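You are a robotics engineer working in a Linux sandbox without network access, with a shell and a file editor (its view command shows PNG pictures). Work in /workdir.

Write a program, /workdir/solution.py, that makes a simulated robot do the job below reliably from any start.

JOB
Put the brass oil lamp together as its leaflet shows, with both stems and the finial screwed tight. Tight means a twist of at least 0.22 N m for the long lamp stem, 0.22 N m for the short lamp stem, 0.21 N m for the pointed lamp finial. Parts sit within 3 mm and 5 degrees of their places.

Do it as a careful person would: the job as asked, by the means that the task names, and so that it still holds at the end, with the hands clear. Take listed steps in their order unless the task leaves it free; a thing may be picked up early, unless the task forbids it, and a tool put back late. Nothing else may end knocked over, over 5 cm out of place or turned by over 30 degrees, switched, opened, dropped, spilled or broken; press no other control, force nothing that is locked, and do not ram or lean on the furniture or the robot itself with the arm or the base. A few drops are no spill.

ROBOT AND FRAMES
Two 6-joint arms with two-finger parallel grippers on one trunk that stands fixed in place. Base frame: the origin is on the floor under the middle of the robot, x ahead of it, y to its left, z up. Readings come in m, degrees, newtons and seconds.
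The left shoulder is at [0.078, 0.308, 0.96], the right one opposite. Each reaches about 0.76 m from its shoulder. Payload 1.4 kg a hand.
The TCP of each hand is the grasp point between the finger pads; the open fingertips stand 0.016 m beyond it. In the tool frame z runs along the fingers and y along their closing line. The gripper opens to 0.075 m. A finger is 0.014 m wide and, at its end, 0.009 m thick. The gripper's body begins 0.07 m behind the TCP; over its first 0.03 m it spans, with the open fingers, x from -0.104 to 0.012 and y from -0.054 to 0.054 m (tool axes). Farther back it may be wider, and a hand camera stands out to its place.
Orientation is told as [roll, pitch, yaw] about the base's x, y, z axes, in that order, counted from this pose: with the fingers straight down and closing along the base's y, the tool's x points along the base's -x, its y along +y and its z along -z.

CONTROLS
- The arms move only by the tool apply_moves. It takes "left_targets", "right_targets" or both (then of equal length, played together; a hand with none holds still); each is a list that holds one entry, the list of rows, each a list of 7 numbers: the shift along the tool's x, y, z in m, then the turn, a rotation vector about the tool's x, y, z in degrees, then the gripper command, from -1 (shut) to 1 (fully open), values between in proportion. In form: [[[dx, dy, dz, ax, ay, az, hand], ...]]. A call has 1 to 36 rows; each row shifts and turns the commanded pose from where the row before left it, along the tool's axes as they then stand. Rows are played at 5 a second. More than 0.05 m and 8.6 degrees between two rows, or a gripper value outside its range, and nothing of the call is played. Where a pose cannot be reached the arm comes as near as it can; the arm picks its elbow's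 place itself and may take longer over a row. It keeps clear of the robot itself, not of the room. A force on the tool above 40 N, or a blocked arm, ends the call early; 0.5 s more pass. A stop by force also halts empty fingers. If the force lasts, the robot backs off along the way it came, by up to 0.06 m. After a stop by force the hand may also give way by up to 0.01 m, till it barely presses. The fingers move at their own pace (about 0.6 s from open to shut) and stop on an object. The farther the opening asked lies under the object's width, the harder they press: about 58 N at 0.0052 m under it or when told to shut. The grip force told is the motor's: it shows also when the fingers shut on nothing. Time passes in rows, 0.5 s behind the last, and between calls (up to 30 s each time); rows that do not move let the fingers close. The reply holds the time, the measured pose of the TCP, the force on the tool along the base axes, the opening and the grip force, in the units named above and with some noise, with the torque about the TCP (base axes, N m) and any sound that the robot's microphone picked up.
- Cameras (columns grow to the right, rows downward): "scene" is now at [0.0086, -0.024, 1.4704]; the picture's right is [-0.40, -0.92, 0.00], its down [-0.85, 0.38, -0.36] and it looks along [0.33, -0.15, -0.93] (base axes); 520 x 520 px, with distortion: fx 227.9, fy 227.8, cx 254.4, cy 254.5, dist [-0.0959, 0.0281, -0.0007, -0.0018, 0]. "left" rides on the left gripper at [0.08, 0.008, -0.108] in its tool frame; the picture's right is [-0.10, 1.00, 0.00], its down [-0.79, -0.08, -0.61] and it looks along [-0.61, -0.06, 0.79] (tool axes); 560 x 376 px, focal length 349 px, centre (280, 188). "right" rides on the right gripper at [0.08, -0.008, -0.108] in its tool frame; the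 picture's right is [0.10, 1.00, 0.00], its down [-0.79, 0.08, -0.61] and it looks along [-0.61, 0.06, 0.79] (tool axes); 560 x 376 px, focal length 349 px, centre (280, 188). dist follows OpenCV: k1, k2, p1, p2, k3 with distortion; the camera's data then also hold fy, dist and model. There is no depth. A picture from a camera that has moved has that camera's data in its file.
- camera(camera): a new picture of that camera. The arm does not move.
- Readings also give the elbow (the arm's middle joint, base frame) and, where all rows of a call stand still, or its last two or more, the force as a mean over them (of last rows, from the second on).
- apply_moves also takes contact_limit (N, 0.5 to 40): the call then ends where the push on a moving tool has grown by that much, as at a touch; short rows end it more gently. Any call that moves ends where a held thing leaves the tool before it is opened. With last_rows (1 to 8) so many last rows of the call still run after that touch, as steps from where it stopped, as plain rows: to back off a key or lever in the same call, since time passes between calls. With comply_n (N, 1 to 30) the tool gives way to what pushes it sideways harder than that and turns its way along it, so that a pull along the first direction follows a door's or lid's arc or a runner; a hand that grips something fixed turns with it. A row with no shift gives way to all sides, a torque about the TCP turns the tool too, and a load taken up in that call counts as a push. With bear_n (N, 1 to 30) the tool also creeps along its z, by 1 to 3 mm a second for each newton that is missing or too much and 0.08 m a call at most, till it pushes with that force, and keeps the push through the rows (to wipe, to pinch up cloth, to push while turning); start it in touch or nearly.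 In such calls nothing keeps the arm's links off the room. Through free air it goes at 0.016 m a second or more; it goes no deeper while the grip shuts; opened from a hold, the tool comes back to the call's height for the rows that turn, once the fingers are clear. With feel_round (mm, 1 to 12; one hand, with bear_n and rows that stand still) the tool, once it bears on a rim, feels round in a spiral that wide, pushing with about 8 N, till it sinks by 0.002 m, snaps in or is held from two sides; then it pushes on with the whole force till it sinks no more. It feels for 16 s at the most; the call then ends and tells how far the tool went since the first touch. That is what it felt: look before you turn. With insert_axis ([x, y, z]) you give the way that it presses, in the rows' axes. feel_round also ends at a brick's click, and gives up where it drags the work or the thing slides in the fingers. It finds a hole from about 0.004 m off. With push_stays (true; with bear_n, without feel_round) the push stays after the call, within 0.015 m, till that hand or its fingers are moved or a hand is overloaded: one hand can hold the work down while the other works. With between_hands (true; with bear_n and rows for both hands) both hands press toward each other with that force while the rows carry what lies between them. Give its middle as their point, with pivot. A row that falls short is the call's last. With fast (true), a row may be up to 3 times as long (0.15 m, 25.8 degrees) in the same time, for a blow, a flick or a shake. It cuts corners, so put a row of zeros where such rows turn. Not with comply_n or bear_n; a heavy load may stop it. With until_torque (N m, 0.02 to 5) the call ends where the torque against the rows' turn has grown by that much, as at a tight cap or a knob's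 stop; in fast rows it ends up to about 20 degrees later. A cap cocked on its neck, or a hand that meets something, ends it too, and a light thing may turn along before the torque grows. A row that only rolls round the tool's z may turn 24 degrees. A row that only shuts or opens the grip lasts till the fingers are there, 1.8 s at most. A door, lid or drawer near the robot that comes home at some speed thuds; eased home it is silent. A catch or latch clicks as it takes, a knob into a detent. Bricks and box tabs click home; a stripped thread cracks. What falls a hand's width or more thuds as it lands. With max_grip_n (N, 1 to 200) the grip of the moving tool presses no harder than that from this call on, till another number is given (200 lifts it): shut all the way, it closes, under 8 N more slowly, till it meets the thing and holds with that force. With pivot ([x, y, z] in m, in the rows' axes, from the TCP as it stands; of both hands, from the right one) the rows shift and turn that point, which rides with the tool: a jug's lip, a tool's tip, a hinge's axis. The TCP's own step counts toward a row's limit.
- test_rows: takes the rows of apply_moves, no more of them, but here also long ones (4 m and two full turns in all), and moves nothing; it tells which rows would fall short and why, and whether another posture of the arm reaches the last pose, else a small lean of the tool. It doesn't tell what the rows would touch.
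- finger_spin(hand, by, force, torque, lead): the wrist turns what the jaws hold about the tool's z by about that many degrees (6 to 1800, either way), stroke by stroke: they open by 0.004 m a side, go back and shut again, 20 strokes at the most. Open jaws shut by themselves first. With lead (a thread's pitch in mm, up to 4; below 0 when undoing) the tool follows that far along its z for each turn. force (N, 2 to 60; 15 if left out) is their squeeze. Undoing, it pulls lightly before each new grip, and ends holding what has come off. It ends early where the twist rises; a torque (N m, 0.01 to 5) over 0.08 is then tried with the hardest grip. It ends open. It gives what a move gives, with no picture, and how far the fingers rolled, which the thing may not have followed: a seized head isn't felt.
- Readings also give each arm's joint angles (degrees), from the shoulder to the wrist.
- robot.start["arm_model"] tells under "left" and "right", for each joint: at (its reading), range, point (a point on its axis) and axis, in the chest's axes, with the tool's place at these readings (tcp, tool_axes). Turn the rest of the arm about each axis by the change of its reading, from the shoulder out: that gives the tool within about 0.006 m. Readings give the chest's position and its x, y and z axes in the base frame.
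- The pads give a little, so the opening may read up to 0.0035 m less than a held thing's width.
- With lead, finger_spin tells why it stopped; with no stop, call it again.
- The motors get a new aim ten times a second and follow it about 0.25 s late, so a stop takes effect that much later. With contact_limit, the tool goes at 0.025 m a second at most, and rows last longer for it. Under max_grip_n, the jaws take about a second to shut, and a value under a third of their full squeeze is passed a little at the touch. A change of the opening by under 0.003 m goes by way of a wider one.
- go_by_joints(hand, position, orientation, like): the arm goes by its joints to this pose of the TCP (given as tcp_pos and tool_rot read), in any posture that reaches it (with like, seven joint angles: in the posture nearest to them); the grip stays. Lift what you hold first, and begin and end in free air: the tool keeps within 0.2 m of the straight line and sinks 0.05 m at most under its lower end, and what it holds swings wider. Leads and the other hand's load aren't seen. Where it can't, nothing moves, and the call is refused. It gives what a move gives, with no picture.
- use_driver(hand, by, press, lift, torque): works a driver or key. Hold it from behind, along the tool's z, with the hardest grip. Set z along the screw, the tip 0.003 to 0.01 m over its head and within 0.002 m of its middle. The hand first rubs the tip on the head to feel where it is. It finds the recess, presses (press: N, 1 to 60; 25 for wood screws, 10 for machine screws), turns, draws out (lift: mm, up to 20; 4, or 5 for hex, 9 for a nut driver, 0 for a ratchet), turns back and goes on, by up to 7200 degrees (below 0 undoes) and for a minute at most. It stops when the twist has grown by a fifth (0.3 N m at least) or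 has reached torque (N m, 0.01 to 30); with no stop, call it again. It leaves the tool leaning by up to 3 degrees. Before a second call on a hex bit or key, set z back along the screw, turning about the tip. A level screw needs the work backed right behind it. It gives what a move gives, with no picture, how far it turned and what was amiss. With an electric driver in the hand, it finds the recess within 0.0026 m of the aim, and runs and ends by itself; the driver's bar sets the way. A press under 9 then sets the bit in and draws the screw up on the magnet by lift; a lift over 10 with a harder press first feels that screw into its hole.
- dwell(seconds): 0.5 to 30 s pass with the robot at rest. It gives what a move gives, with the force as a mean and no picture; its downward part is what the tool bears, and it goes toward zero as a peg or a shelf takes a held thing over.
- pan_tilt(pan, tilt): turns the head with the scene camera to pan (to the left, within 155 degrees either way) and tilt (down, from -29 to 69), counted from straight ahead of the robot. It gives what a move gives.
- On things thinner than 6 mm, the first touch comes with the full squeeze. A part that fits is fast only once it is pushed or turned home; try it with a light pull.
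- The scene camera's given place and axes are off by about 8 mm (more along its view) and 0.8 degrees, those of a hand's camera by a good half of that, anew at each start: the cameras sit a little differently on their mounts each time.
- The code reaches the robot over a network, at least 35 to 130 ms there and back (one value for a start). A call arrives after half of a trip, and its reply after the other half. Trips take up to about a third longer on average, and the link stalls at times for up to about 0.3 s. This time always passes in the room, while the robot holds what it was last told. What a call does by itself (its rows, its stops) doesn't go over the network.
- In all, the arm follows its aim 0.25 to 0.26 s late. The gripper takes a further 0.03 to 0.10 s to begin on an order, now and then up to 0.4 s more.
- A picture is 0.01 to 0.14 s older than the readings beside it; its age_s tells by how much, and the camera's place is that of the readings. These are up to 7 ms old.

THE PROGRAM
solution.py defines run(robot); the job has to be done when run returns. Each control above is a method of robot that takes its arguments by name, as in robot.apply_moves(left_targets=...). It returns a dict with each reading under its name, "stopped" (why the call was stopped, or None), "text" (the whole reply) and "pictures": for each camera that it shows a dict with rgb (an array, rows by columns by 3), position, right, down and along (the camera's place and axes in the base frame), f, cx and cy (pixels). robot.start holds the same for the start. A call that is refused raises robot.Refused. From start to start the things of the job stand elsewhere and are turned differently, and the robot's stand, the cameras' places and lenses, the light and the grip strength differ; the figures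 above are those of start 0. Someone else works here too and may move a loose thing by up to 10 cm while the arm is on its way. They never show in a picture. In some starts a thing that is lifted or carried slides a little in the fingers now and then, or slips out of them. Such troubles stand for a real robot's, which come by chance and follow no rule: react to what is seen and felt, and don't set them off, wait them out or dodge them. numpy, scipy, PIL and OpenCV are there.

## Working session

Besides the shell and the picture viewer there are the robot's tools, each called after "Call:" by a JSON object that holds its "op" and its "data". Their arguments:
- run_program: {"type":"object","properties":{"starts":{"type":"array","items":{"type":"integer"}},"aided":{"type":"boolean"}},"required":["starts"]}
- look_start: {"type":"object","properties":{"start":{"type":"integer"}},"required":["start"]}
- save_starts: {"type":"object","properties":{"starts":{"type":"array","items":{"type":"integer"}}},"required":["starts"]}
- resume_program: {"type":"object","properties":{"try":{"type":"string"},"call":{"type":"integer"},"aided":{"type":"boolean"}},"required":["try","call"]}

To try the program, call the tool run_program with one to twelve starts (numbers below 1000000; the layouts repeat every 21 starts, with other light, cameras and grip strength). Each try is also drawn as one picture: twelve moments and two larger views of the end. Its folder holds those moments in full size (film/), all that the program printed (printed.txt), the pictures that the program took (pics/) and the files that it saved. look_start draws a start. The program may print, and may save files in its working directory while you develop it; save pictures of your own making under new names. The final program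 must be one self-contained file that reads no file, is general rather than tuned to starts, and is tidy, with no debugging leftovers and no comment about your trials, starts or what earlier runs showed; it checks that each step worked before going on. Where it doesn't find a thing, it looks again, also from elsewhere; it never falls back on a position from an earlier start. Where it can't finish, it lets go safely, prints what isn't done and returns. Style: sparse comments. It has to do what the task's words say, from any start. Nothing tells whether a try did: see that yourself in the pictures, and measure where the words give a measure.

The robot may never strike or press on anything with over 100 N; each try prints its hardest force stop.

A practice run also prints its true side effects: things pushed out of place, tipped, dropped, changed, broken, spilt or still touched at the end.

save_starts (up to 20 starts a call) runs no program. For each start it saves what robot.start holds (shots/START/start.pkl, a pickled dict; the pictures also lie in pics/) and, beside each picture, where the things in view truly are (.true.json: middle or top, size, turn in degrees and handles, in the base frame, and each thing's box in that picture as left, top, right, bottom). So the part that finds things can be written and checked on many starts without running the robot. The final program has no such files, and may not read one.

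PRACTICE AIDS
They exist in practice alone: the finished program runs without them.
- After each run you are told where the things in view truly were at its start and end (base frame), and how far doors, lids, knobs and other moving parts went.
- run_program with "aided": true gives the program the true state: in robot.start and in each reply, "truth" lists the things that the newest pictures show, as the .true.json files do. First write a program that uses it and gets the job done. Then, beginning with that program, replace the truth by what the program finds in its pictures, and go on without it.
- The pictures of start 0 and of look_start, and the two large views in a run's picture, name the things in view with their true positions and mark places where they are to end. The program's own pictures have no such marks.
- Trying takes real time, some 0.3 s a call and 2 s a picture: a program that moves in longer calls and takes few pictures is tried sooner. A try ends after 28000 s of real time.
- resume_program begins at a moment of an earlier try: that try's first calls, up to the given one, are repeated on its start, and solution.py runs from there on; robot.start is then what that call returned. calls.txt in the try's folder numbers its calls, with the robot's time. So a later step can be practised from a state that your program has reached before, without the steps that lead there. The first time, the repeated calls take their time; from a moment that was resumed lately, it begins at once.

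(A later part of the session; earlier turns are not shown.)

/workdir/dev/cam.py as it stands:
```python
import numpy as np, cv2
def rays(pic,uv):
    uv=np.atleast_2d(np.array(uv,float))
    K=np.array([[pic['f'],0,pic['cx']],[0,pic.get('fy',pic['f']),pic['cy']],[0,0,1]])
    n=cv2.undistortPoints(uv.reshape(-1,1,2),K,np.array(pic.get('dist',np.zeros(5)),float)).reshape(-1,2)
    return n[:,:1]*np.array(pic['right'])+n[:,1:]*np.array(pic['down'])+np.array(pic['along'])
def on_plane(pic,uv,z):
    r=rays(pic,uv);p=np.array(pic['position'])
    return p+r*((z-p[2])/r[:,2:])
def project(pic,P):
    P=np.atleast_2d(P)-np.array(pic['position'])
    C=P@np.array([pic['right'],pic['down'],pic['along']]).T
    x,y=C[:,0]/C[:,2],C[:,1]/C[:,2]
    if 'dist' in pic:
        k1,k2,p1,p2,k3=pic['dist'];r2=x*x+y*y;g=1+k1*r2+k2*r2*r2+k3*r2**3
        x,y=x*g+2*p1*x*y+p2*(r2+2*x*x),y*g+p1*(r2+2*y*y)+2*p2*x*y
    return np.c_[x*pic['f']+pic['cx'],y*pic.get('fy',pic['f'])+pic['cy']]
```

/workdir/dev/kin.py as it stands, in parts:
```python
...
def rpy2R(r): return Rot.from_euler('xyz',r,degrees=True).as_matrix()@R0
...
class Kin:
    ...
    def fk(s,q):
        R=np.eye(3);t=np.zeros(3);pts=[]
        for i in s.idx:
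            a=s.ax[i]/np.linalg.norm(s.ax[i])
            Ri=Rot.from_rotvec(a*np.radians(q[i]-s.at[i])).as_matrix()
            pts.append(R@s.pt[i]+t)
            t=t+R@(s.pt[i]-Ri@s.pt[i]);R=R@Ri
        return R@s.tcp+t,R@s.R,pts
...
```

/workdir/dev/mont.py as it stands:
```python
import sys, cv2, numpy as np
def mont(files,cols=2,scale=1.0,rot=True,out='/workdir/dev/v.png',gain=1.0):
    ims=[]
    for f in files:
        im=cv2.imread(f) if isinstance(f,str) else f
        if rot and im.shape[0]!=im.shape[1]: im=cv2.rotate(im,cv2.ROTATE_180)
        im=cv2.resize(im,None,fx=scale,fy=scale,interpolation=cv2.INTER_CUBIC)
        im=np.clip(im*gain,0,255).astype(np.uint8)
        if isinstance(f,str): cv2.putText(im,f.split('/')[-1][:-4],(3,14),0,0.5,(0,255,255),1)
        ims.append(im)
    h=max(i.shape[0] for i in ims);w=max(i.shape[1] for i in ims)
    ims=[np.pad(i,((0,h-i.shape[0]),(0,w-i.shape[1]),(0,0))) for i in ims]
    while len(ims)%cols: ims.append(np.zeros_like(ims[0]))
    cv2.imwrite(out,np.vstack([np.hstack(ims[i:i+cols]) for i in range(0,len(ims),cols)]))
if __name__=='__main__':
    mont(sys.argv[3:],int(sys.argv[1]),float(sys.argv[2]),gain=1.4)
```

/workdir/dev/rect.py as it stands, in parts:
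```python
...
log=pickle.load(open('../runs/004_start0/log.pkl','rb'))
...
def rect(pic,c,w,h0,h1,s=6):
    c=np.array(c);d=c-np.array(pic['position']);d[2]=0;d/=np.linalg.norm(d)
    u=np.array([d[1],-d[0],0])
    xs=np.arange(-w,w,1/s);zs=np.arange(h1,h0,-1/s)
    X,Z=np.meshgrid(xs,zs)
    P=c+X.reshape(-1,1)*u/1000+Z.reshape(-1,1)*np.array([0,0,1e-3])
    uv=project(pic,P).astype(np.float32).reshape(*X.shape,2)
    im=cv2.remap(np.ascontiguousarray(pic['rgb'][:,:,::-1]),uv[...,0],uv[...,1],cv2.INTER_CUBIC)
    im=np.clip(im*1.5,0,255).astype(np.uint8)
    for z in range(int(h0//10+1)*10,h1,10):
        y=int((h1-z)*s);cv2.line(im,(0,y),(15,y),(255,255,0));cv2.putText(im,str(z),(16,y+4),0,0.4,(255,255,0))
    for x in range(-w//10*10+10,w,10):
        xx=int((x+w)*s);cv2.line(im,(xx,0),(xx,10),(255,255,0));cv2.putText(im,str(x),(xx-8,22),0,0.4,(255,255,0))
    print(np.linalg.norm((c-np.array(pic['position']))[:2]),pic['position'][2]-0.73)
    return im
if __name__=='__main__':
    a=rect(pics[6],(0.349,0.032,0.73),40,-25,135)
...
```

View /workdir/dev/v.png

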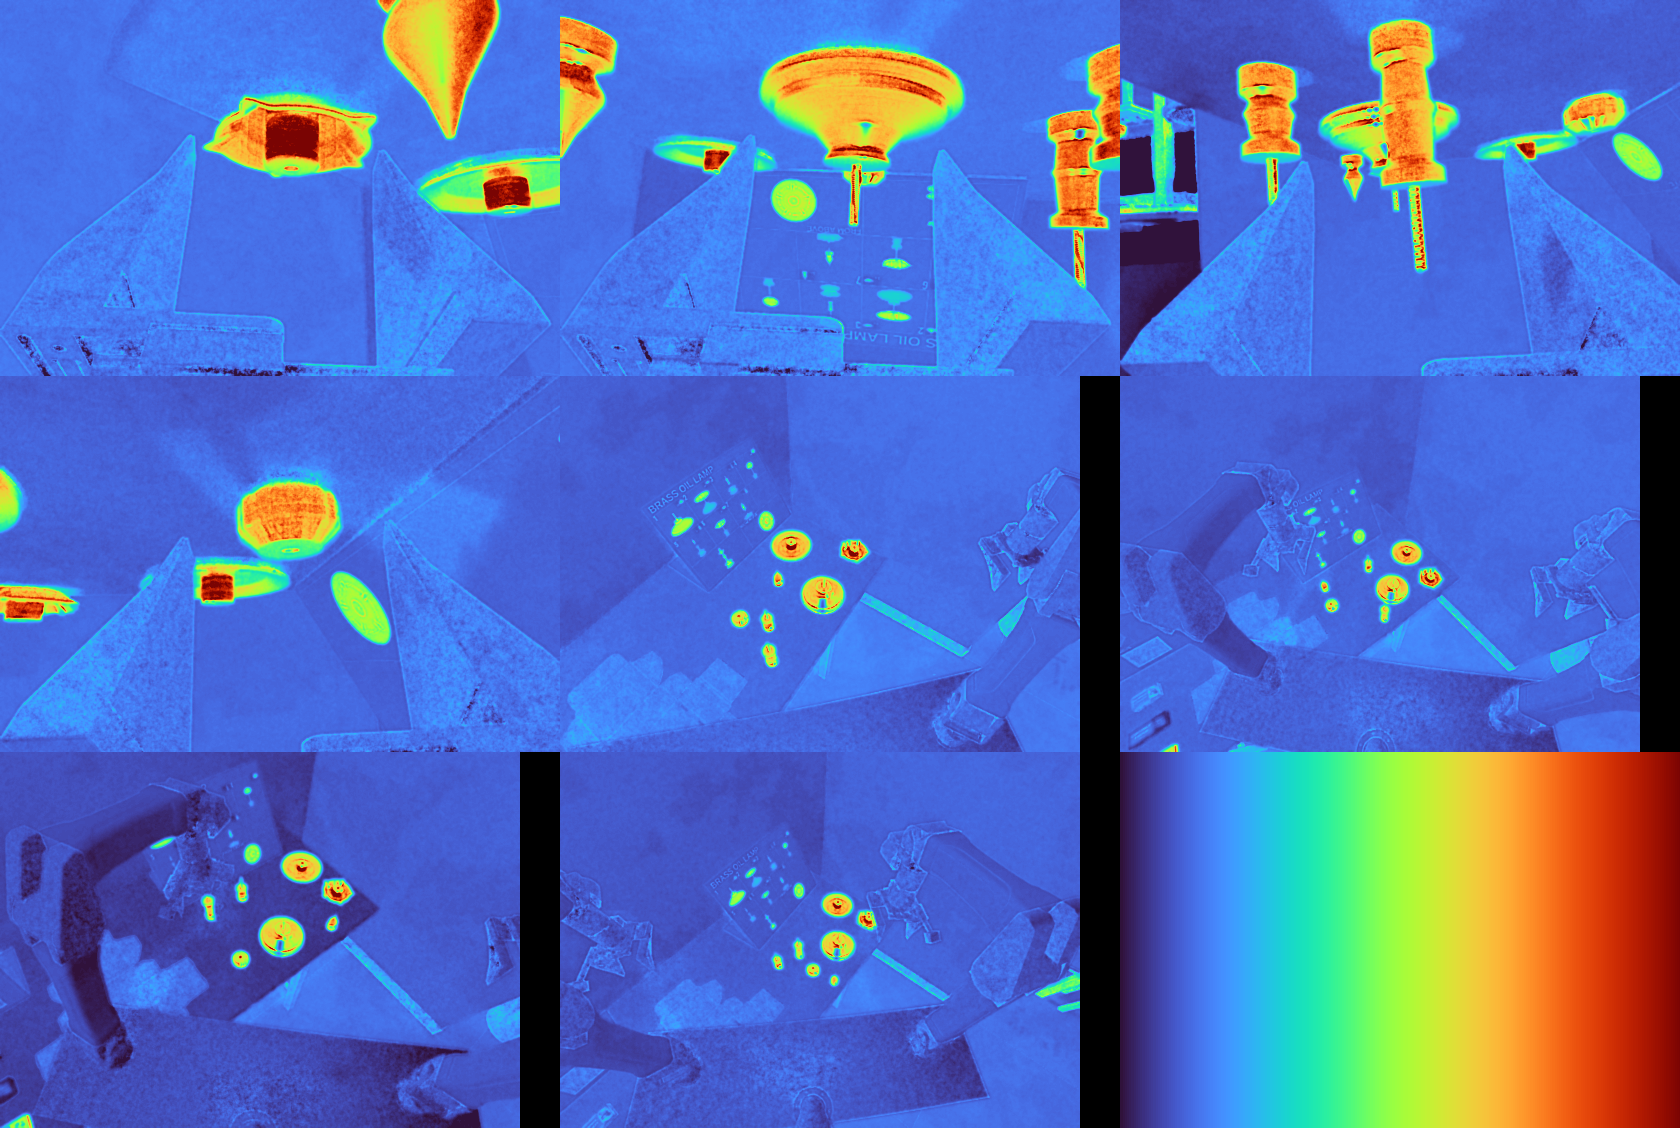

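```bash
cd /workdir/dev; cat > vision.py <<'E'
import cv2
import numpy as np
from scipy.spatial.transform import Rotation

UP = np.array([0.0, 0.0, 1.0])


def unit(v):
    v = np.asarray(v, float)
    return v / np.maximum(np.linalg.norm(v, axis=-1, keepdims=True), 1e-12)


def turn(rotvec):
    return Rotation.from_rotvec(rotvec).as_matrix()


def frame(axis, toward):
    """Axes with z along axis and x on the side of toward."""
    x = toward - axis * (toward @ axis)
    if np.linalg.norm(x) < 1e-6:
        x = np.cross(axis, [0.6, 0.8, 0.1])
    x = unit(x)
    return np.column_stack([x, np.cross(axis, x), axis])


class Shape:
    """A turned part, given by its outline (radius, height) in mm from the bottom up."""

    def __init__(self, name, outline, seat=None, hole=False):
        self.name = name
        pts = np.array(outline, float) / 1000
        self.rh = np.vstack([[0, pts[0, 1]], pts, [0, pts[-1, 1]]])
        self.radius = pts[:, 0].max()
        self.height = pts[-1, 1]
        self.seat = self.height if seat is None else seat / 1000
        self.hole = hole

    def contour(self, eye, step):
        """Points and tangents where the view from eye = (distance, height) grazes the part."""
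        a, b = self.rh[:-1], self.rh[1:]
        d = b - a
        across = d[:, 1] * eye[0]
        across = np.where(np.abs(across) < 1e-12, 1e-12, across)
        c = (d[:, 1] * a[:, 0] + d[:, 0] * (eye[1] - a[:, 1])) / across
        phi = np.arccos(np.clip(c, -1, 1))
        out = []
        for k in range(len(d)):
            length = np.hypot(*d[k])
            if abs(c[k]) < 1 and length > 0.8 * step:
                n = max(1, int(length / step))
                s = (np.arange(n) + 0.5) / n
                out.append(np.c_[a[k] + s[:, None] * d[k], np.full(n, phi[k]), np.tile(d[k] / length, (n, 1)),
                                 np.zeros(n), k + s])
            if k and d[k - 1, 0] * d[k, 1] - d[k - 1, 1] * d[k, 0] > 0:
                n = int(a[k, 0] * abs(phi[k] - phi[k - 1]) / step + 0.5)
                if n:
                    s = (np.arange(n) + 0.5) / n
                    out.append(np.c_[np.tile(a[k], (n, 1)), phi[k - 1] + s * (phi[k] - phi[k - 1]),
                                     np.zeros((n, 2)), np.ones(n), np.full(n, float(k))])
        if not out:
            return np.zeros((0, 3)), np.zeros((0, 3)), np.zeros(0)
        out = np.vstack(out)
        out = np.vstack([out, out * [1, 1, -1, 1, 1, 1, 1]])
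        r, h, phi, dr, dh, arc, where = out.T
        cs, sn = np.cos(phi), np.sin(phi)
        return np.c_[r * cs, r * sn, h], np.c_[dr * cs - arc * sn, dr * sn + arc * cs, dh], where


class Body:
    """A shape at a place: base is the middle of its underside."""

    def __init__(self, shape, base, axis=UP):
        self.shape, self.base, self.axis = shape, np.array(base, float), unit(axis)

    def at(self, height):
        return self.base + self.axis * height

    def moved(self, R, t):
        return Body(self.shape, R @ self.base + t, R @ self.axis)


class View:
    """A picture with its camera's pose and a map of how brassy each pixel is."""

    RING = np.c_[np.cos(np.arange(40) * np.pi / 20), np.sin(np.arange(40) * np.pi / 20)]

    def __init__(self, pic):
        self.rgb = pic['rgb'].astype(np.float32)
        self.h, self.w = self.rgb.shape[:2]
        self.eye = np.array(pic['position'], float)
        self.R = Rotation.from_matrix(np.array([pic['right'], pic['down'], pic['along']]).T).as_matrix()
        self.f = float(pic['f'])
        self.K = np.array([[self.f, 0, pic['cx'] - 0.5], [0, pic.get('fy', self.f), pic['cy'] - 0.5], [0, 0, 1]])
        self.dist = np.array(pic['dist'], float) if 'dist' in pic else None
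        red, green, blue = cv2.split(cv2.GaussianBlur(self.rgb, (0, 0), 0.6))
        ratio = np.log((np.minimum(red, green) + 4) / (blue + 4))
        self.brass = np.clip((ratio - np.percentile(ratio, 35) - 0.15) / 0.5, 0, 1).astype(np.float32)
        self.tone = np.sqrt(cv2.GaussianBlur(self.rgb, (0, 0), 0.5) + 20)

    def project(self, points):
        c = (np.atleast_2d(points) - self.eye) @ self.R
        xy = c[:, :2] / np.maximum(c[:, 2:], 0.01)
        if self.dist is not None:
            k1, k2, p1, p2, k3 = self.dist
            x, y = xy.T
            r2 = x * x + y * y
            g = 1 + r2 * (k1 + r2 * (k2 + r2 * k3))
            xy = np.c_[x * g + 2 * p1 * x * y + p2 * (r2 + 2 * x * x), y * g + p1 * (r2 + 2 * y * y) + 2 * p2 * x * y]
        return xy * np.diag(self.K)[:2] + self.K[:2, 2]

    def rays(self, pixels):
        xy = cv2.undistortPoints(np.array(pixels, float).reshape(-1, 1, 2), self.K, self.dist).reshape(-1, 2)
        return unit(np.c_[xy, np.ones(len(xy))] @ self.R.T)

    def on_level(self, pixels, z):
        rays = self.rays(pixels)
        return self.eye + rays * (z - self.eye[2]) / np.minimum(rays[:, 2:], -1e-3)

    def inside(self, pixels, margin=0):
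        u, v = pixels[..., 0], pixels[..., 1]
        return (u >= margin) & (v >= margin) & (u <= self.w - 1 - margin) & (v <= self.h - 1 - margin)

    def sample(self, image, pixels):
        pixels = pixels.astype(np.float32)
        return cv2.remap(image, pixels[..., 0], pixels[..., 1], cv2.INTER_LINEAR, borderMode=cv2.BORDER_REPLICATE)

    def mask(self, bodies):
        image = np.zeros((self.h, self.w), np.uint8)
        for body in bodies:
            rh = body.shape.rh[1:-1]
            ring = self.RING @ frame(body.axis, self.eye - body.base)[:, :2].T
            pts = (body.base + rh[:, None, 1:] * body.axis + rh[:, None, :1] * ring).reshape(-1, 3)
            if ((pts - self.eye) @ self.R[:, 2]).max() < 0.02:
                continue
            px = np.round(np.clip(self.project(pts), -3000, 3000) * 16).astype(np.int32)
            n = len(ring)
            for k in range(len(rh) - 1):
                cv2.fillConvexPoly(image, cv2.convexHull(px[k * n:(k + 2) * n]), 1, cv2.LINE_8, 4)
        return image

    def outline(self, body, cover, step=2.5):
        """Points of the body's silhouette that border on no modelled brass, with pixels and outward normals."""
        axes = frame(body.axis, self.eye - body.base)
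        eye = (self.eye - body.base) @ axes
        depth = np.linalg.norm(self.eye - body.at(body.shape.height / 2))
        pts, tangents, where = body.shape.contour((eye[0], eye[2]), step * depth / self.f)
        if not len(pts):
            return pts, np.zeros((0, 2)), np.zeros((0, 2)), where
        pts, tangents = body.base + pts @ axes.T, tangents @ axes.T
        px = self.project(pts)
        along = unit(self.project(pts + 1e-4 * tangents) - px)
        normals = np.c_[along[:, 1], -along[:, 0]]
        probes = np.round(px[:, None] + np.array([-2.0, 2.0])[None, :, None] * normals[:, None]).astype(int)
        ok = self.inside(px, 4) & ((pts - self.eye) @ self.R[:, 2] > 0.03)
        probes[~ok] = 0
        filled = cover[probes[..., 1], probes[..., 0]]
        normals[filled[:, 1] > 0] *= -1
        ok &= filled[:, 0] != filled[:, 1]
        return pts[ok], px[ok], normals[ok], where[ok]

    def edges(self, px, normals, reach):
        """Offsets along the normals to the nearest border of brass, and whether one was found."""
        s = np.arange(-reach - 2.5, reach + 2.6, 0.5)
        line = px[:, None] + s[None, :, None] * normals[:, None]
        side = np.c_[normals[:, 1], -normals[:, 0]][:, None] * 0.8
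        tone = sum(self.sample(self.tone, line + k * side) for k in (-1, 0, 1)) / 3
        brass = self.sample(self.brass, line)
        slope = np.linalg.norm(tone[:, 5:-3] - tone[:, 3:-5], axis=2)
        drop = brass[:, :-10] - brass[:, 10:]
        s = s[5:-5]
        peak = (slope[:, 1:-1] >= slope[:, :-2]) & (slope[:, 1:-1] >= slope[:, 2:])
        score = peak * np.sqrt(slope[:, 1:-1]) * drop * (drop > 0.3) * (1 - brass[:, 10:]) / (1 + (s / reach) ** 2)
        score *= self.inside(line[:, 5:-5], 2)
        best = score.argmax(axis=1)
        rows = np.arange(len(px))
        left, mid, right = (slope[rows, best + k] for k in range(3))
        shift = 0.25 * (left - right) / np.minimum(left - 2 * mid + right, -1e-6)
        return s[best] + np.clip(shift, -0.25, 0.25), score[rows, best] > 0.1

    def planes(self, body, cover, reach):
        """Silhouette points, each with the plane of sight through the edge found near it, scaled to pixels."""
        pts, px, normals, where = self.outline(body, cover)
        if not len(pts):
            return pts, pts, where, 0
        offset, ok = self.edges(px, normals, reach)
        if not ok.any():
            return pts[ok], pts[ok], where[ok], len(ok)
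        found, normals = (px + offset[:, None] * normals)[ok], normals[ok]
        ray = self.rays(found)
        m = unit(np.cross(ray, self.rays(found + np.c_[normals[:, 1], -normals[:, 0]])))
        per_pixel = np.sum(m * self.rays(found + normals), axis=1) * np.linalg.norm(pts[ok] - self.eye, axis=1)
        return pts[ok], m / per_pixel[:, None], where[ok], len(ok)
E
cat > shapes.py <<'E'
from vision import Shape
PROF={
'foot':[(66,0),(66,6),(64,8),(58,10),(56,16),(53,19),(27,30),(17,41),(21,43),(21,46),(3.6,46),(3.6,85),(2.8,86)],
'drip':[(44,0),(68,11),(68,13),(15,13),(15,26.5),(13.5,28)],
'long':[(17,0),(17,11),(12,16),(13,34),(14.5,38.5),(13.2,43),(12,64),(17,69),(17,78),(3.6,78),(3.6,119),(2.8,120)],
'bead':[(16,0),(22,4),(25,10),(25,20),(22,25),(16,30)],
'short':[(17,0),(17,11),(12,16),(14.5,26),(13.3,30),(12,38),(17,43),(17,52),(3.6,52),(3.6,93),(2.8,94)],
'oil':[(28,0),(45,16),(45,18),(15,18),(15,28.5),(13.5,30)],
'finial':[(16,0),(16,11),(9,17),(13.5,25),(14.5,30),(13,36),(6,50),(1.2,64)],
}
NAMES={'lamp foot':'foot','round drip dish':'drip','long lamp stem':'long','ribbed lamp bead':'bead','short lamp stem':'short','spouted oil dish':'oil','pointed lamp finial':'finial'}
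SH={k:Shape(k,v) for k,v in PROF.items()}
E
cat > t1.py <<'E'
import pickle,json,time
from vision import *
from shapes import *
from rect import pics
from mont import mont
def truth(s):
    return {NAMES[t['name']]:Body(SH[NAMES[t['name']]],[*t['centre'][:2],0.73]) for t in json.load(open(f'/workdir/shots/{s}/pics/000_scene.true.json'))['things'] if t['name'] in NAMES}
def fit_cam(v,bodies,reaches=(25,25,15,15,8,8,4,4,3,3),sp=0.01,sr=0.06):
    e0,R0=v.eye.copy(),v.R.copy()
    for reach in reaches:
        cover=v.mask(bodies)
        res=[v.planes(b,cover,reach) for b in bodies]
        P=np.vstack([r[0] for r in res]);M=np.vstack([r[1] for r in res])
        if len(P)<10: return 0,9,None
        r=np.sum(M*(P-v.eye),1)
        J=-np.c_[M,np.cross(P-v.eye,M)]
        x=np.zeros(6);x0=np.r_[v.eye-e0,Rotation.from_matrix(v.R@R0.T).as_rotvec()]
        W0=np.diag([1/sp**2]*3+[1/sr**2]*3)*reach
        for it in range(5):
            w=1/(1+((r+J@x)/(reach/(6 if it else 2)))**2)
            H=J.T@(J*w[:,None])+W0
            x=np.linalg.solve(H,-J.T@(w*r)-W0@x0)
        v.eye=v.eye+x[:3];v.R=turn(x[3:])@v.R
    e=r+J@x
    return len(P),np.median(np.abs(e)),H
def draw(v,bodies,scale=1,gain=1.4,reach=3):
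    im=cv2.resize(np.clip(v.rgb[:,:,::-1]*gain,0,255).astype(np.uint8),None,fx=scale,fy=scale,interpolation=cv2.INTER_CUBIC)
    cover=v.mask(bodies)
    for b in bodies:
        pts,px,n,_=v.outline(b,cover)
        if not len(pts): continue
        off,ok=v.edges(px,n,reach)
        for p,o,k in zip(px,off,ok):
            q=np.round((p+0.5)*scale-0.5).astype(int)
            cv2.circle(im,tuple(map(int,q)),int(scale>=2),(0,255,0) if k and abs(o)<0.8 else ((255,255,0) if k else (0,0,255)),-1)
    return im
if __name__=='__main__':
    B=list(truth(0).values());ims=[]
    for p in pics:
        v=View(p);e0,R0=v.eye.copy(),v.R.copy();t=time.time()
        n,e,H=fit_cam(v,B)
        print(n,round(e,2),((v.eye-e0)*1000).round(1),Rotation.from_matrix(v.R@R0.T).as_rotvec(degrees=True).round(2),round(time.time()-t,2))
        ims.append(draw(v,B,1.5))
    mont([ims[i] for i in (0,2,4,6,8,10)],2,1.0)
E
python3 t1.py
```

```text
394 0.55 [-0.1  0.2  1.8] [ 0.95  0.21 -2.04] 0.33
393 0.58 [0.3 1.5 2. ] [ 1.24  0.34 -3.14] 0.3
189 0.3 [1.  2.6 0.4] [ 0.18  0.43 -4.48] 0.29
261 0.29 [-0.7  0.7  3.8] [ 0.02  0.93 -2.02] 0.27
606 0.68 [-0.8 -0.7  1. ] [ 0.2   0.6  -2.39] 0.39
460 0.49 [-1.2 -1.   1. ] [ 0.22  0.62 -2.37] 0.24
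690 0.5 [ 0.6 -8.5 -2.5] [-1.32 -2.19 -0.94] 0.27
734 0.48 [ 0.2 -8.1 -2.4] [-1.37 -2.05 -0.89] 0.26
589 0.73 [ -2.8 -10.5  -2.3] [-1.36 -1.91 -0.87] 0.31
368 0.5 [ 3.  -4.2 -6.7] [-1.04 -2.49 -1.04] 0.3
384 0.55 [ -0.3  -4.7 -11.5] [-1.23 -2.45 -0.86] 0.3
```

View /workdir/dev/v.png

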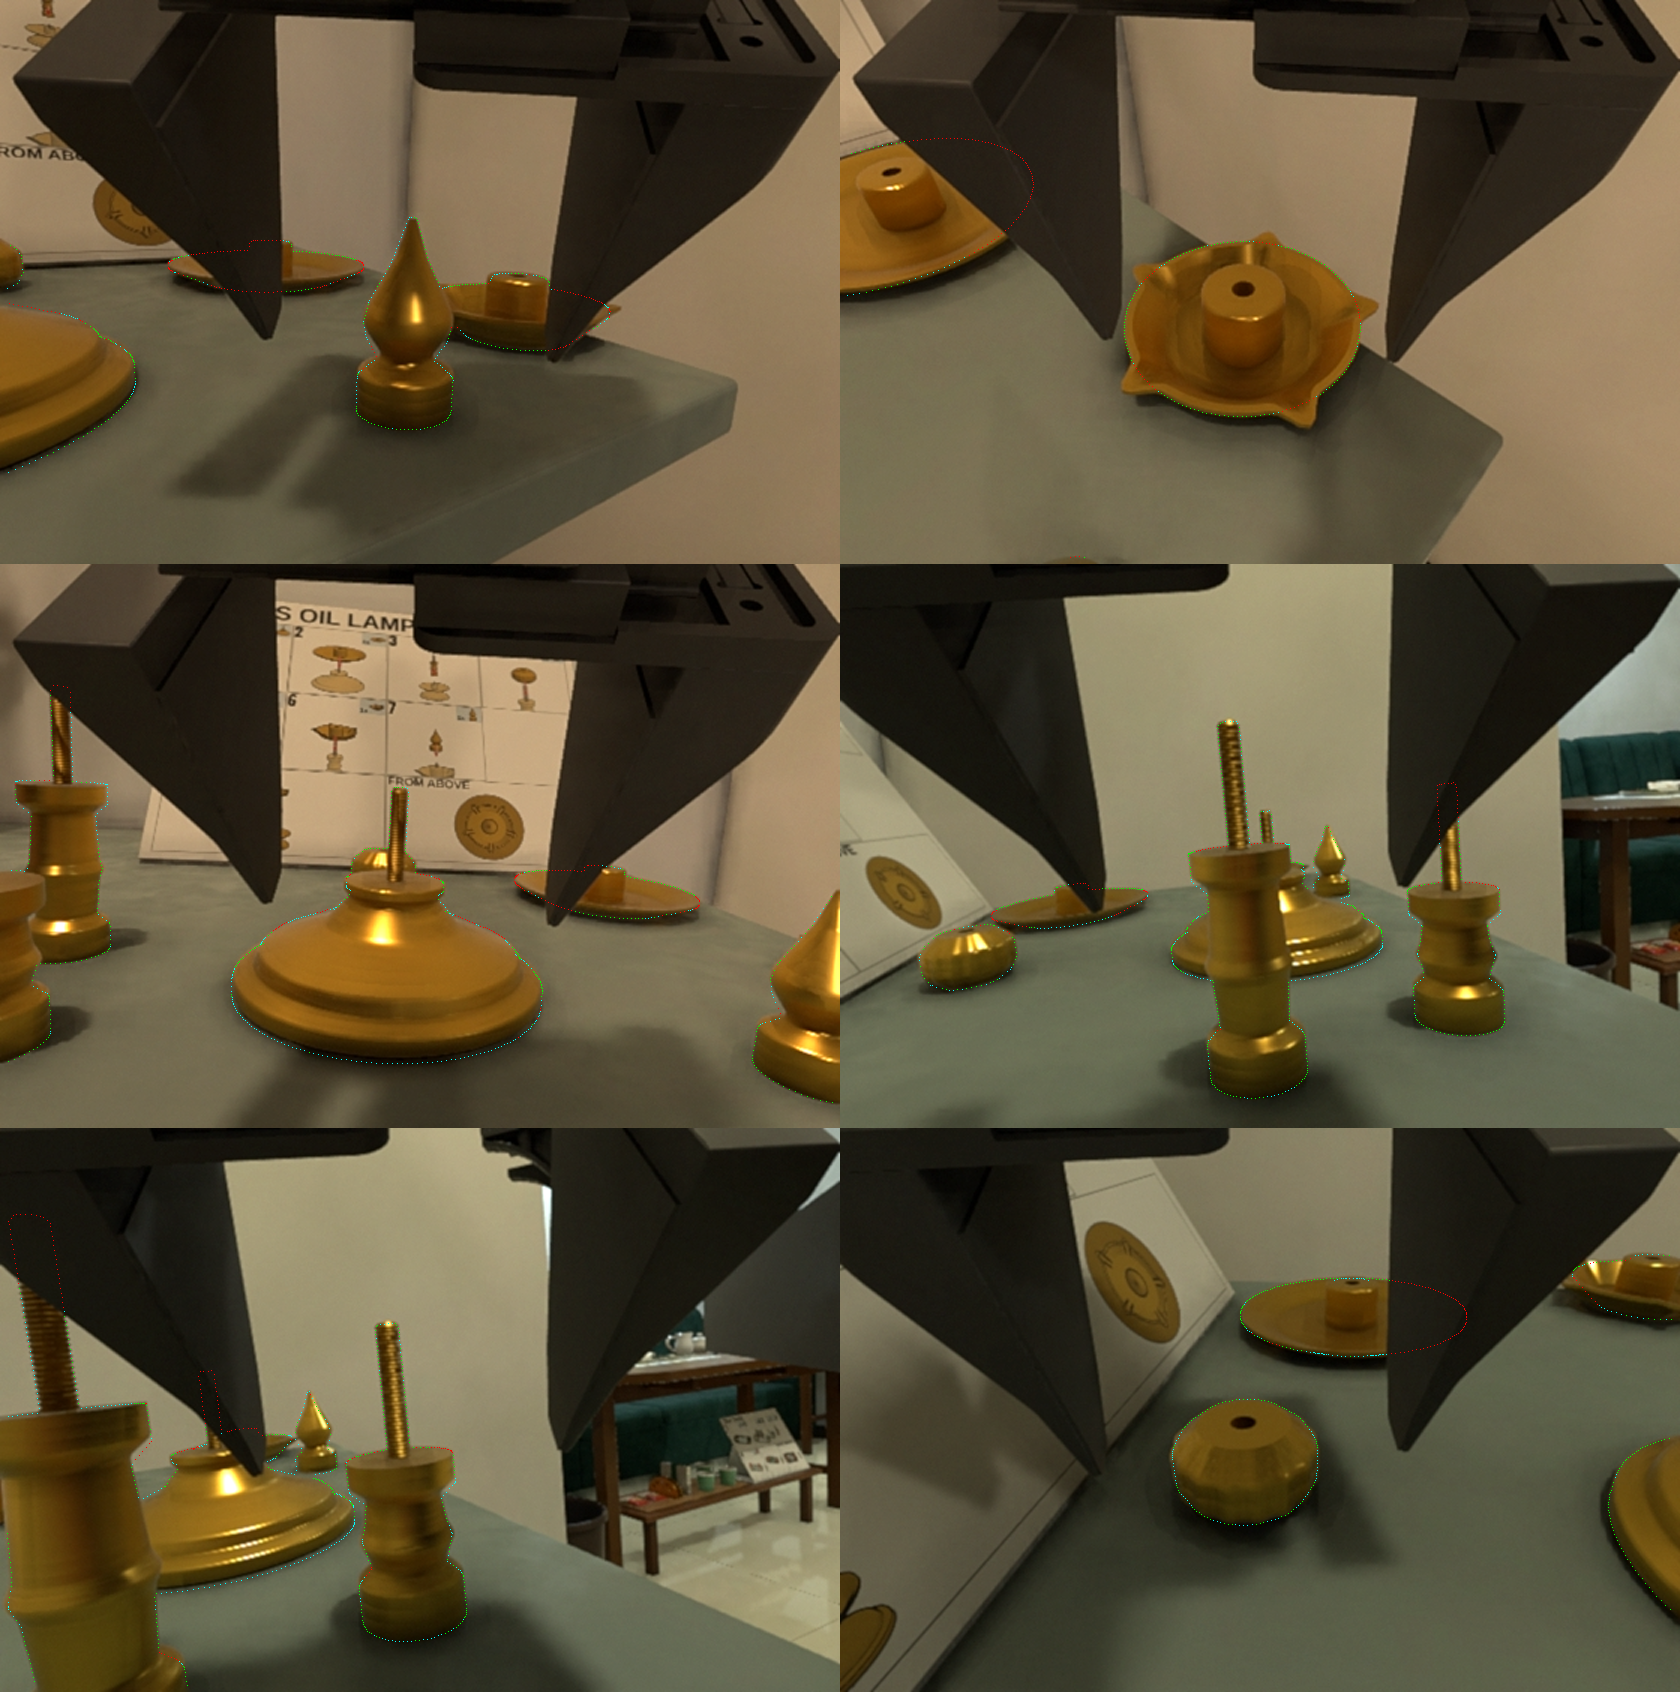

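```bash
cd /workdir/dev; python3 - <<'E'
import pickle
from kin import *
np.set_printoptions(precision=4,suppress=True,linewidth=150)
for s in (0,7):
  d=pickle.load(open(f'../shots/{s}/start.pkl','rb'))
  for h in ('left','right'):
    k=Kin(d['arm_model'][h],np.array(d['chest position']))
    q=np.array([0,0,0,90,0,90,0.])
    p,R,pts=k.fk(q)
    print(h,p,R.T.round(3).tolist());print(np.array(pts).tolist().__repr__()[:0],np.array(pts).round(4).tolist())
    ax=[]
    for i in k.idx:
        q2=q.copy();q2[i]+=1
        ax.append(Rot.from_matrix(k.fk(q2)[1]@R.T).as_rotvec(degrees=True).round(3).tolist())
    print(ax)
    pic=d['pictures'][h];Rt=rpy2R(d[h+'_tool_rot'])
    print('cam',Rt.T@(pic['position']-np.array(d[h+'_tcp_pos'])),(Rt.T@np.array([pic['right'],pic['down'],pic['along']]).T).T.round(3).tolist(),pic['f'])
for s in range(21):
  d=pickle.load(open(f'../shots/{s}/start.pkl','rb'));print([round(d['pictures'][h]['f'],1) for h in ('left','right','scene')],end=' ')
E
```

```text
left [0.5655 0.3001 1.2398] [[-0.0, -0.0, -1.0], [0.0, 1.0, -0.0], [1.0, -0.0, -0.0]]
 [[0.0601, 0.3001, 0.919], [0.0801, 0.3001, 0.9599], [0.0802, 0.3001, 1.2239], [0.3251, 0.3001, 1.2839], [0.3992, 0.3002, 1.3234], [0.4344, 0.3001, 1.2839]]
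[[-0.0, -0.0, -1.0], [-0.0, 1.0, -0.0], [-0.0, 1.0, 0.0], [-0.0, 1.0, 0.0], [0.0, 0.0, 1.0], [-1.0, 0.0, 0.0]]
cam [ 0.0799  0.0075 -0.1082] [[-0.098, 0.995, -0.002], [-0.787, -0.079, -0.612], [-0.609, -0.058, 0.791]] 349.2
right [ 0.5654 -0.3     1.2398] [[-0.0, 0.0, -1.0], [0.0, 1.0, 0.0], [1.0, -0.0, -0.0]]
 [[0.0601, -0.2999, 0.919], [0.0801, -0.2999, 0.9599], [0.0801, -0.2999, 1.2239], [0.3251, -0.2999, 1.2839], [0.3991, -0.2999, 1.3234], [0.4344, -0.2999, 1.2839]]
[[0.0, 0.0, 1.0], [-0.0, 1.0, -0.0], [-0.0, 1.0, -0.0], [-0.0, 1.0, -0.0], [-0.0, 0.0, -1.0], [1.0, -0.0, -0.0]]
cam [ 0.0798 -0.0074 -0.1075] [[0.097, 0.995, -0.001], [-0.787, 0.076, -0.612], [-0.609, 0.06, 0.791]] 349.2
left [0.5653 0.2999 1.24  ] [[0.0, -0.0, -1.0], [0.0, 1.0, -0.0], [1.0, -0.0, 0.0]]
 [[0.06, 0.2999, 0.9191], [0.08, 0.2998, 0.96], [0.08, 0.2998, 1.224], [0.325, 0.2999, 1.284], [0.399, 0.2999, 1.3235], [0.4343, 0.2999, 1.284]]
[[0.0, -0.0, -1.0], [-0.0, 1.0, -0.0], [-0.0, 1.0, 0.0], [-0.0, 1.0, 0.0], [-0.0, -0.0, 1.0], [-1.0, 0.0, -0.0]]
cam [ 0.0795  0.0079 -0.1083] [[-0.097, 0.995, 0.0], [-0.788, -0.076, -0.611], [-0.608, -0.059, 0.791]] 349.2
right [ 0.5653 -0.3001  1.24  ] [[0.0, -0.0, -1.0], [-0.0, 1.0, -0.0], [1.0, 0.0, 0.0]]
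 [[0.06, -0.3001, 0.9191], [0.08, -0.3001, 0.96], [0.08, -0.3001, 1.224], [0.3249, -0.3001, 1.284], [0.3989, -0.3001, 1.3235], [0.4342, -0.3, 1.284]]
[[-0.0, -0.0, 1.0], [-0.0, 1.0, 0.0], [-0.0, 1.0, -0.0], [-0.0, 1.0, -0.0], [0.0, 0.0, -1.0], [1.0, 0.0, 0.0]]
cam [ 0.0809 -0.0078 -0.1074] [[0.099, 0.995, 0.0], [-0.787, 0.079, -0.612], [-0.609, 0.06, 0.791]] 349.2
[349.2, 349.2, 227.9] [349.2, 349.2, 231.6] [349.2, 349.2, 256.2] [349.2, 349.2, 295.8] [349.2, 349.2, 222.6] [349.2, 349.2, 239.9] [349.2, 349.2, 298.9] [349.2, 349.2, 219.9] [349.2, 349.2, 264.8] [349.2, 349.2, 241.0] [349.2, 349.2, 253.8] [349.2, 349.2, 291.9] [349.2, 349.2, 228.7] [349.2, 349.2, 239.9] [349.2, 349.2, 226.5] [349.2, 349.2, 251.2] [349.2, 349.2, 250.6] [349.2, 349.2, 265.0] [349.2, 349.2, 298.7] [349.2, 349.2, 223.4] [349.2, 349.2, 279.4] 
```

```bash
cd /workdir/dev; cat > motion.py <<'E'
from vision import *

TOOL_DOWN = np.diag([-1.0, 1.0, -1.0])
TOOL_AHEAD = np.array([[0.0, 0, 1], [0, 1, 0], [-1, 0, 0]])
WRIST = np.array([-0.044, 0.0, -0.1663])
UPPER_ARM, FOREARM, FOREARM_BEND, WRIST_LINK = 0.264, 0.2522, 76.24, 0.074
JOINTS = [0, 1, 3, 4, 5, 6]


def attitude(yaw, lean, roll=0.0):
    """Tool axes with the fingers leaning from straight down toward the heading yaw."""
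    return Rotation.from_euler('xyz', [roll, -lean, yaw], degrees=True).as_matrix() @ TOOL_DOWN


def rotvec(R):
    return Rotation.from_matrix(R).as_rotvec()


def angle(a, b):
    return np.degrees(np.arccos(np.clip(unit(a) @ unit(b), -1, 1)))


def heading(v):
    return np.degrees(np.arctan2(v[1], v[0]))


class Kinematics:
    def __init__(self, model, chest):
        self.base = np.array([*model['point'][0][:2], 0.0]) + chest
        self.side = np.sign(model['axis'][0][2])
        self.low, self.high = np.array(model['range'], float)[JOINTS].T

    def solve(self, p, R):
        """Joint angles, their least distance from a limit (below 0 if out of reach), and the arm's corners."""
        wrist = p + R @ WRIST
        yaw = np.arctan2(*(wrist - self.base)[1::-1])
        out = np.array([np.cos(yaw), np.sin(yaw), 0])
        local = np.array([out, np.cross(UP, out), UP]) @ R @ TOOL_AHEAD.T
        pitch = np.arctan2(-local[2, 0], local[0, 0])
        swing = np.arcsin(np.clip(local[1, 0], -1, 1))
        roll = np.arctan2(-local[1, 2], local[1, 1])
        shoulder = self.base + 0.02 * out
        knuckle = wrist - WRIST_LINK * (np.cos(pitch) * out - np.sin(pitch) * UP)
        d = knuckle - shoulder
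        span = np.linalg.norm(d)
        bend = np.arccos(np.clip((span ** 2 - UPPER_ARM ** 2 - FOREARM ** 2) / (2 * UPPER_ARM * FOREARM), -1, 1))
        lift = np.arctan2(d @ out, d[2]) - np.arctan2(FOREARM * np.sin(bend), UPPER_ARM + FOREARM * np.cos(bend))
        elbow = shoulder + UPPER_ARM * (np.sin(lift) * out + np.cos(lift) * UP)
        yaw, lift, bend, pitch, swing, roll = np.degrees([yaw, lift, bend, pitch, swing, roll])
        fold = bend + 90 - FOREARM_BEND
        q = np.array([self.side * yaw, lift, fold, pitch - lift - fold + 90, 90 - self.side * swing, self.side * roll])
        slack = min((q - self.low).min(), (self.high - q).min(), (UPPER_ARM + FOREARM - 0.006 - span) * 1000)
        return q, slack, np.array([shoulder, elbow, knuckle, wrist])


def between(p0, R0, p1, R1, step, turn_step):
    """Poses on the straight way from one pose to another, the first left out."""
    w = rotvec(R1 @ R0.T)
    n = int(max(np.linalg.norm(p1 - p0) / step, np.degrees(np.linalg.norm(w)) / turn_step, 1e-9) + 1 - 1e-10)
    return [(p0 + (p1 - p0) * k / n, turn(w * k / n) @ R0) for k in range(1, n + 1)]
E
cat > build.py <<'E'
import sys,re
out=[]
for f in sys.argv[1:]:
    t=open('/workdir/dev/'+f).read()
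    t=re.sub(r'^from (vision|motion|shapes|parts|hands|job|finder|track) import .*\n','',t,flags=re.M)
    out.append(t.strip('\n'))
open('/workdir/solution.py','w').write('\n\n\n'.join(out)+'\n')
E
cat > x_collect.py <<'E'
import pickle
def run(robot):
    st=robot.start;rng=np.random.default_rng(int(abs(st['left_tcp_pos'][0])*1e4))
    kin={h:Kinematics(st['arm_model'][h],np.array(st['chest position'])) for h in ('left','right')}
    def go(h,p,R):
        return robot.go_by_joints(hand=h,position=p.tolist(),orientation=Rotation.from_matrix(R@TOOL_DOWN).as_euler('xyz',degrees=True).tolist())
    park={'left':(np.array([0.2,0.5,0.98]),attitude(50,10)),'right':(np.array([0.2,-0.5,0.98]),attitude(-50,10))}
    for h in park: go(h,*park[h])
    r=robot.camera(camera='scene')
    P={t['name']:np.array(t['centre']) for t in r['truth'] if 'lamp' in t['name'] or 'dish' in t['name']}
    log=[r];n=np.array([.707,.707,0]);t=np.array([.707,-.707,0])
    nmax=max(p@n for p in P.values())-0.04;tmax=max(p@t for p in P.values())-0.03
    for h in ('right','left'):
        k=kin[h];cnt=0;cur=park[h]
        while cnt<24:
            c=list(P.values())[rng.integers(len(P))]+rng.normal(0,0.02,3)
            R=attitude(heading(c-k.base)+rng.uniform(-60,60),rng.uniform(-5,50),rng.uniform(-15,15))
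            al=R@np.array([-0.61,0,0.79]);p=c-al*rng.uniform(0.06,0.25)+R@np.array([-0.79,0,-0.61])*rng.uniform(0,0.08)
            cam=p+R@np.array([0.08,0,-0.108])
            if min(p[2]-0.015,cam[2]-0.03)<0.875 or p@n>nmax or p@t>tmax or np.hypot(*(p-k.base)[:2])<0.24: continue
            path=between(*cur,p,R,0.03,7)
            if min(k.solve(*x)[1] for x in path)<4: continue
            rows=[]
            for x in path:
                rows.append([*(cur[1].T@(x[0]-cur[0])).tolist(),*np.degrees(rotvec(cur[1].T@x[1])).tolist(),1]);cur=x
            r=robot.apply_moves(**{h+'_targets':[rows+[[0,0,0,0,0,0,1]]*2]})
            r=robot.camera(camera=h);r['cmd']=cur;r['q']=k.solve(*cur)[0];log.append(r);cnt+=1
        go(h,*park[h])
    # the two hands look at each other
    go('right',np.array([0.36,-0.03,0.97]),attitude(45,35))
    go('left',np.array([0.29,0.04,1.0]),attitude(-45,50))
    log.append(robot.camera(camera='left'))
    for g in (0,-0.5,-1):
        robot.apply_moves(right_targets=[[[0,0,0,0,0,0,g]]]);log.append(robot.camera(camera='right'))
    log.append(robot.camera(camera='left'))
    for r in log: r.pop('truth',None);r.pop('text',None)
    pickle.dump(log,open('log.pkl','wb'))
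E
python3 - <<'E'
import pickle
from motion import *
d=pickle.load(open('../shots/0/start.pkl','rb'))
for h in ('left','right'):
    k=Kinematics(d['arm_model'][h],np.array(d['chest position']))
    R=Rotation.from_euler('xyz',d[h+'_tool_rot'],degrees=True).as_matrix()@TOOL_DOWN
    print(k.solve(np.array(d[h+'_tcp_pos']),R)[:2],d[h+'_joint angles'])
print(k.solve(np.array([0.6204, -0.0799, 0.8822]),attitude(43.8,38.1,-0.4))[:2],[18.8, 58.1, 0.0, 45.5, 40.9, 75.3, -20.0])
E
python3 build.py vision.py motion.py x_collect.py
```

```text
(array([-24.71524828,   5.52037057, 105.06673387,  69.24755463,
        90.36422897, -24.41577382]), np.float64(18.752445369632397)) [-24.7, 5.5, 0.0, 105.1, 69.2, 90.4, -24.4]
(array([-41.88868498,   3.39127998,  99.02798616,  77.39842122,
        90.50671683, -41.59036383]), np.float64(10.601578777973316)) [-41.9, 3.4, 0.0, 99.1, 77.3, 90.5, -41.5]
(array([ 18.80188026,  58.04104936,  45.53979987,  40.87728827,
        75.26085952, -20.11251812]), np.float64(13.713703170682045)) [18.8, 58.1, 0.0, 45.5, 40.9, 75.3, -20.0]
```

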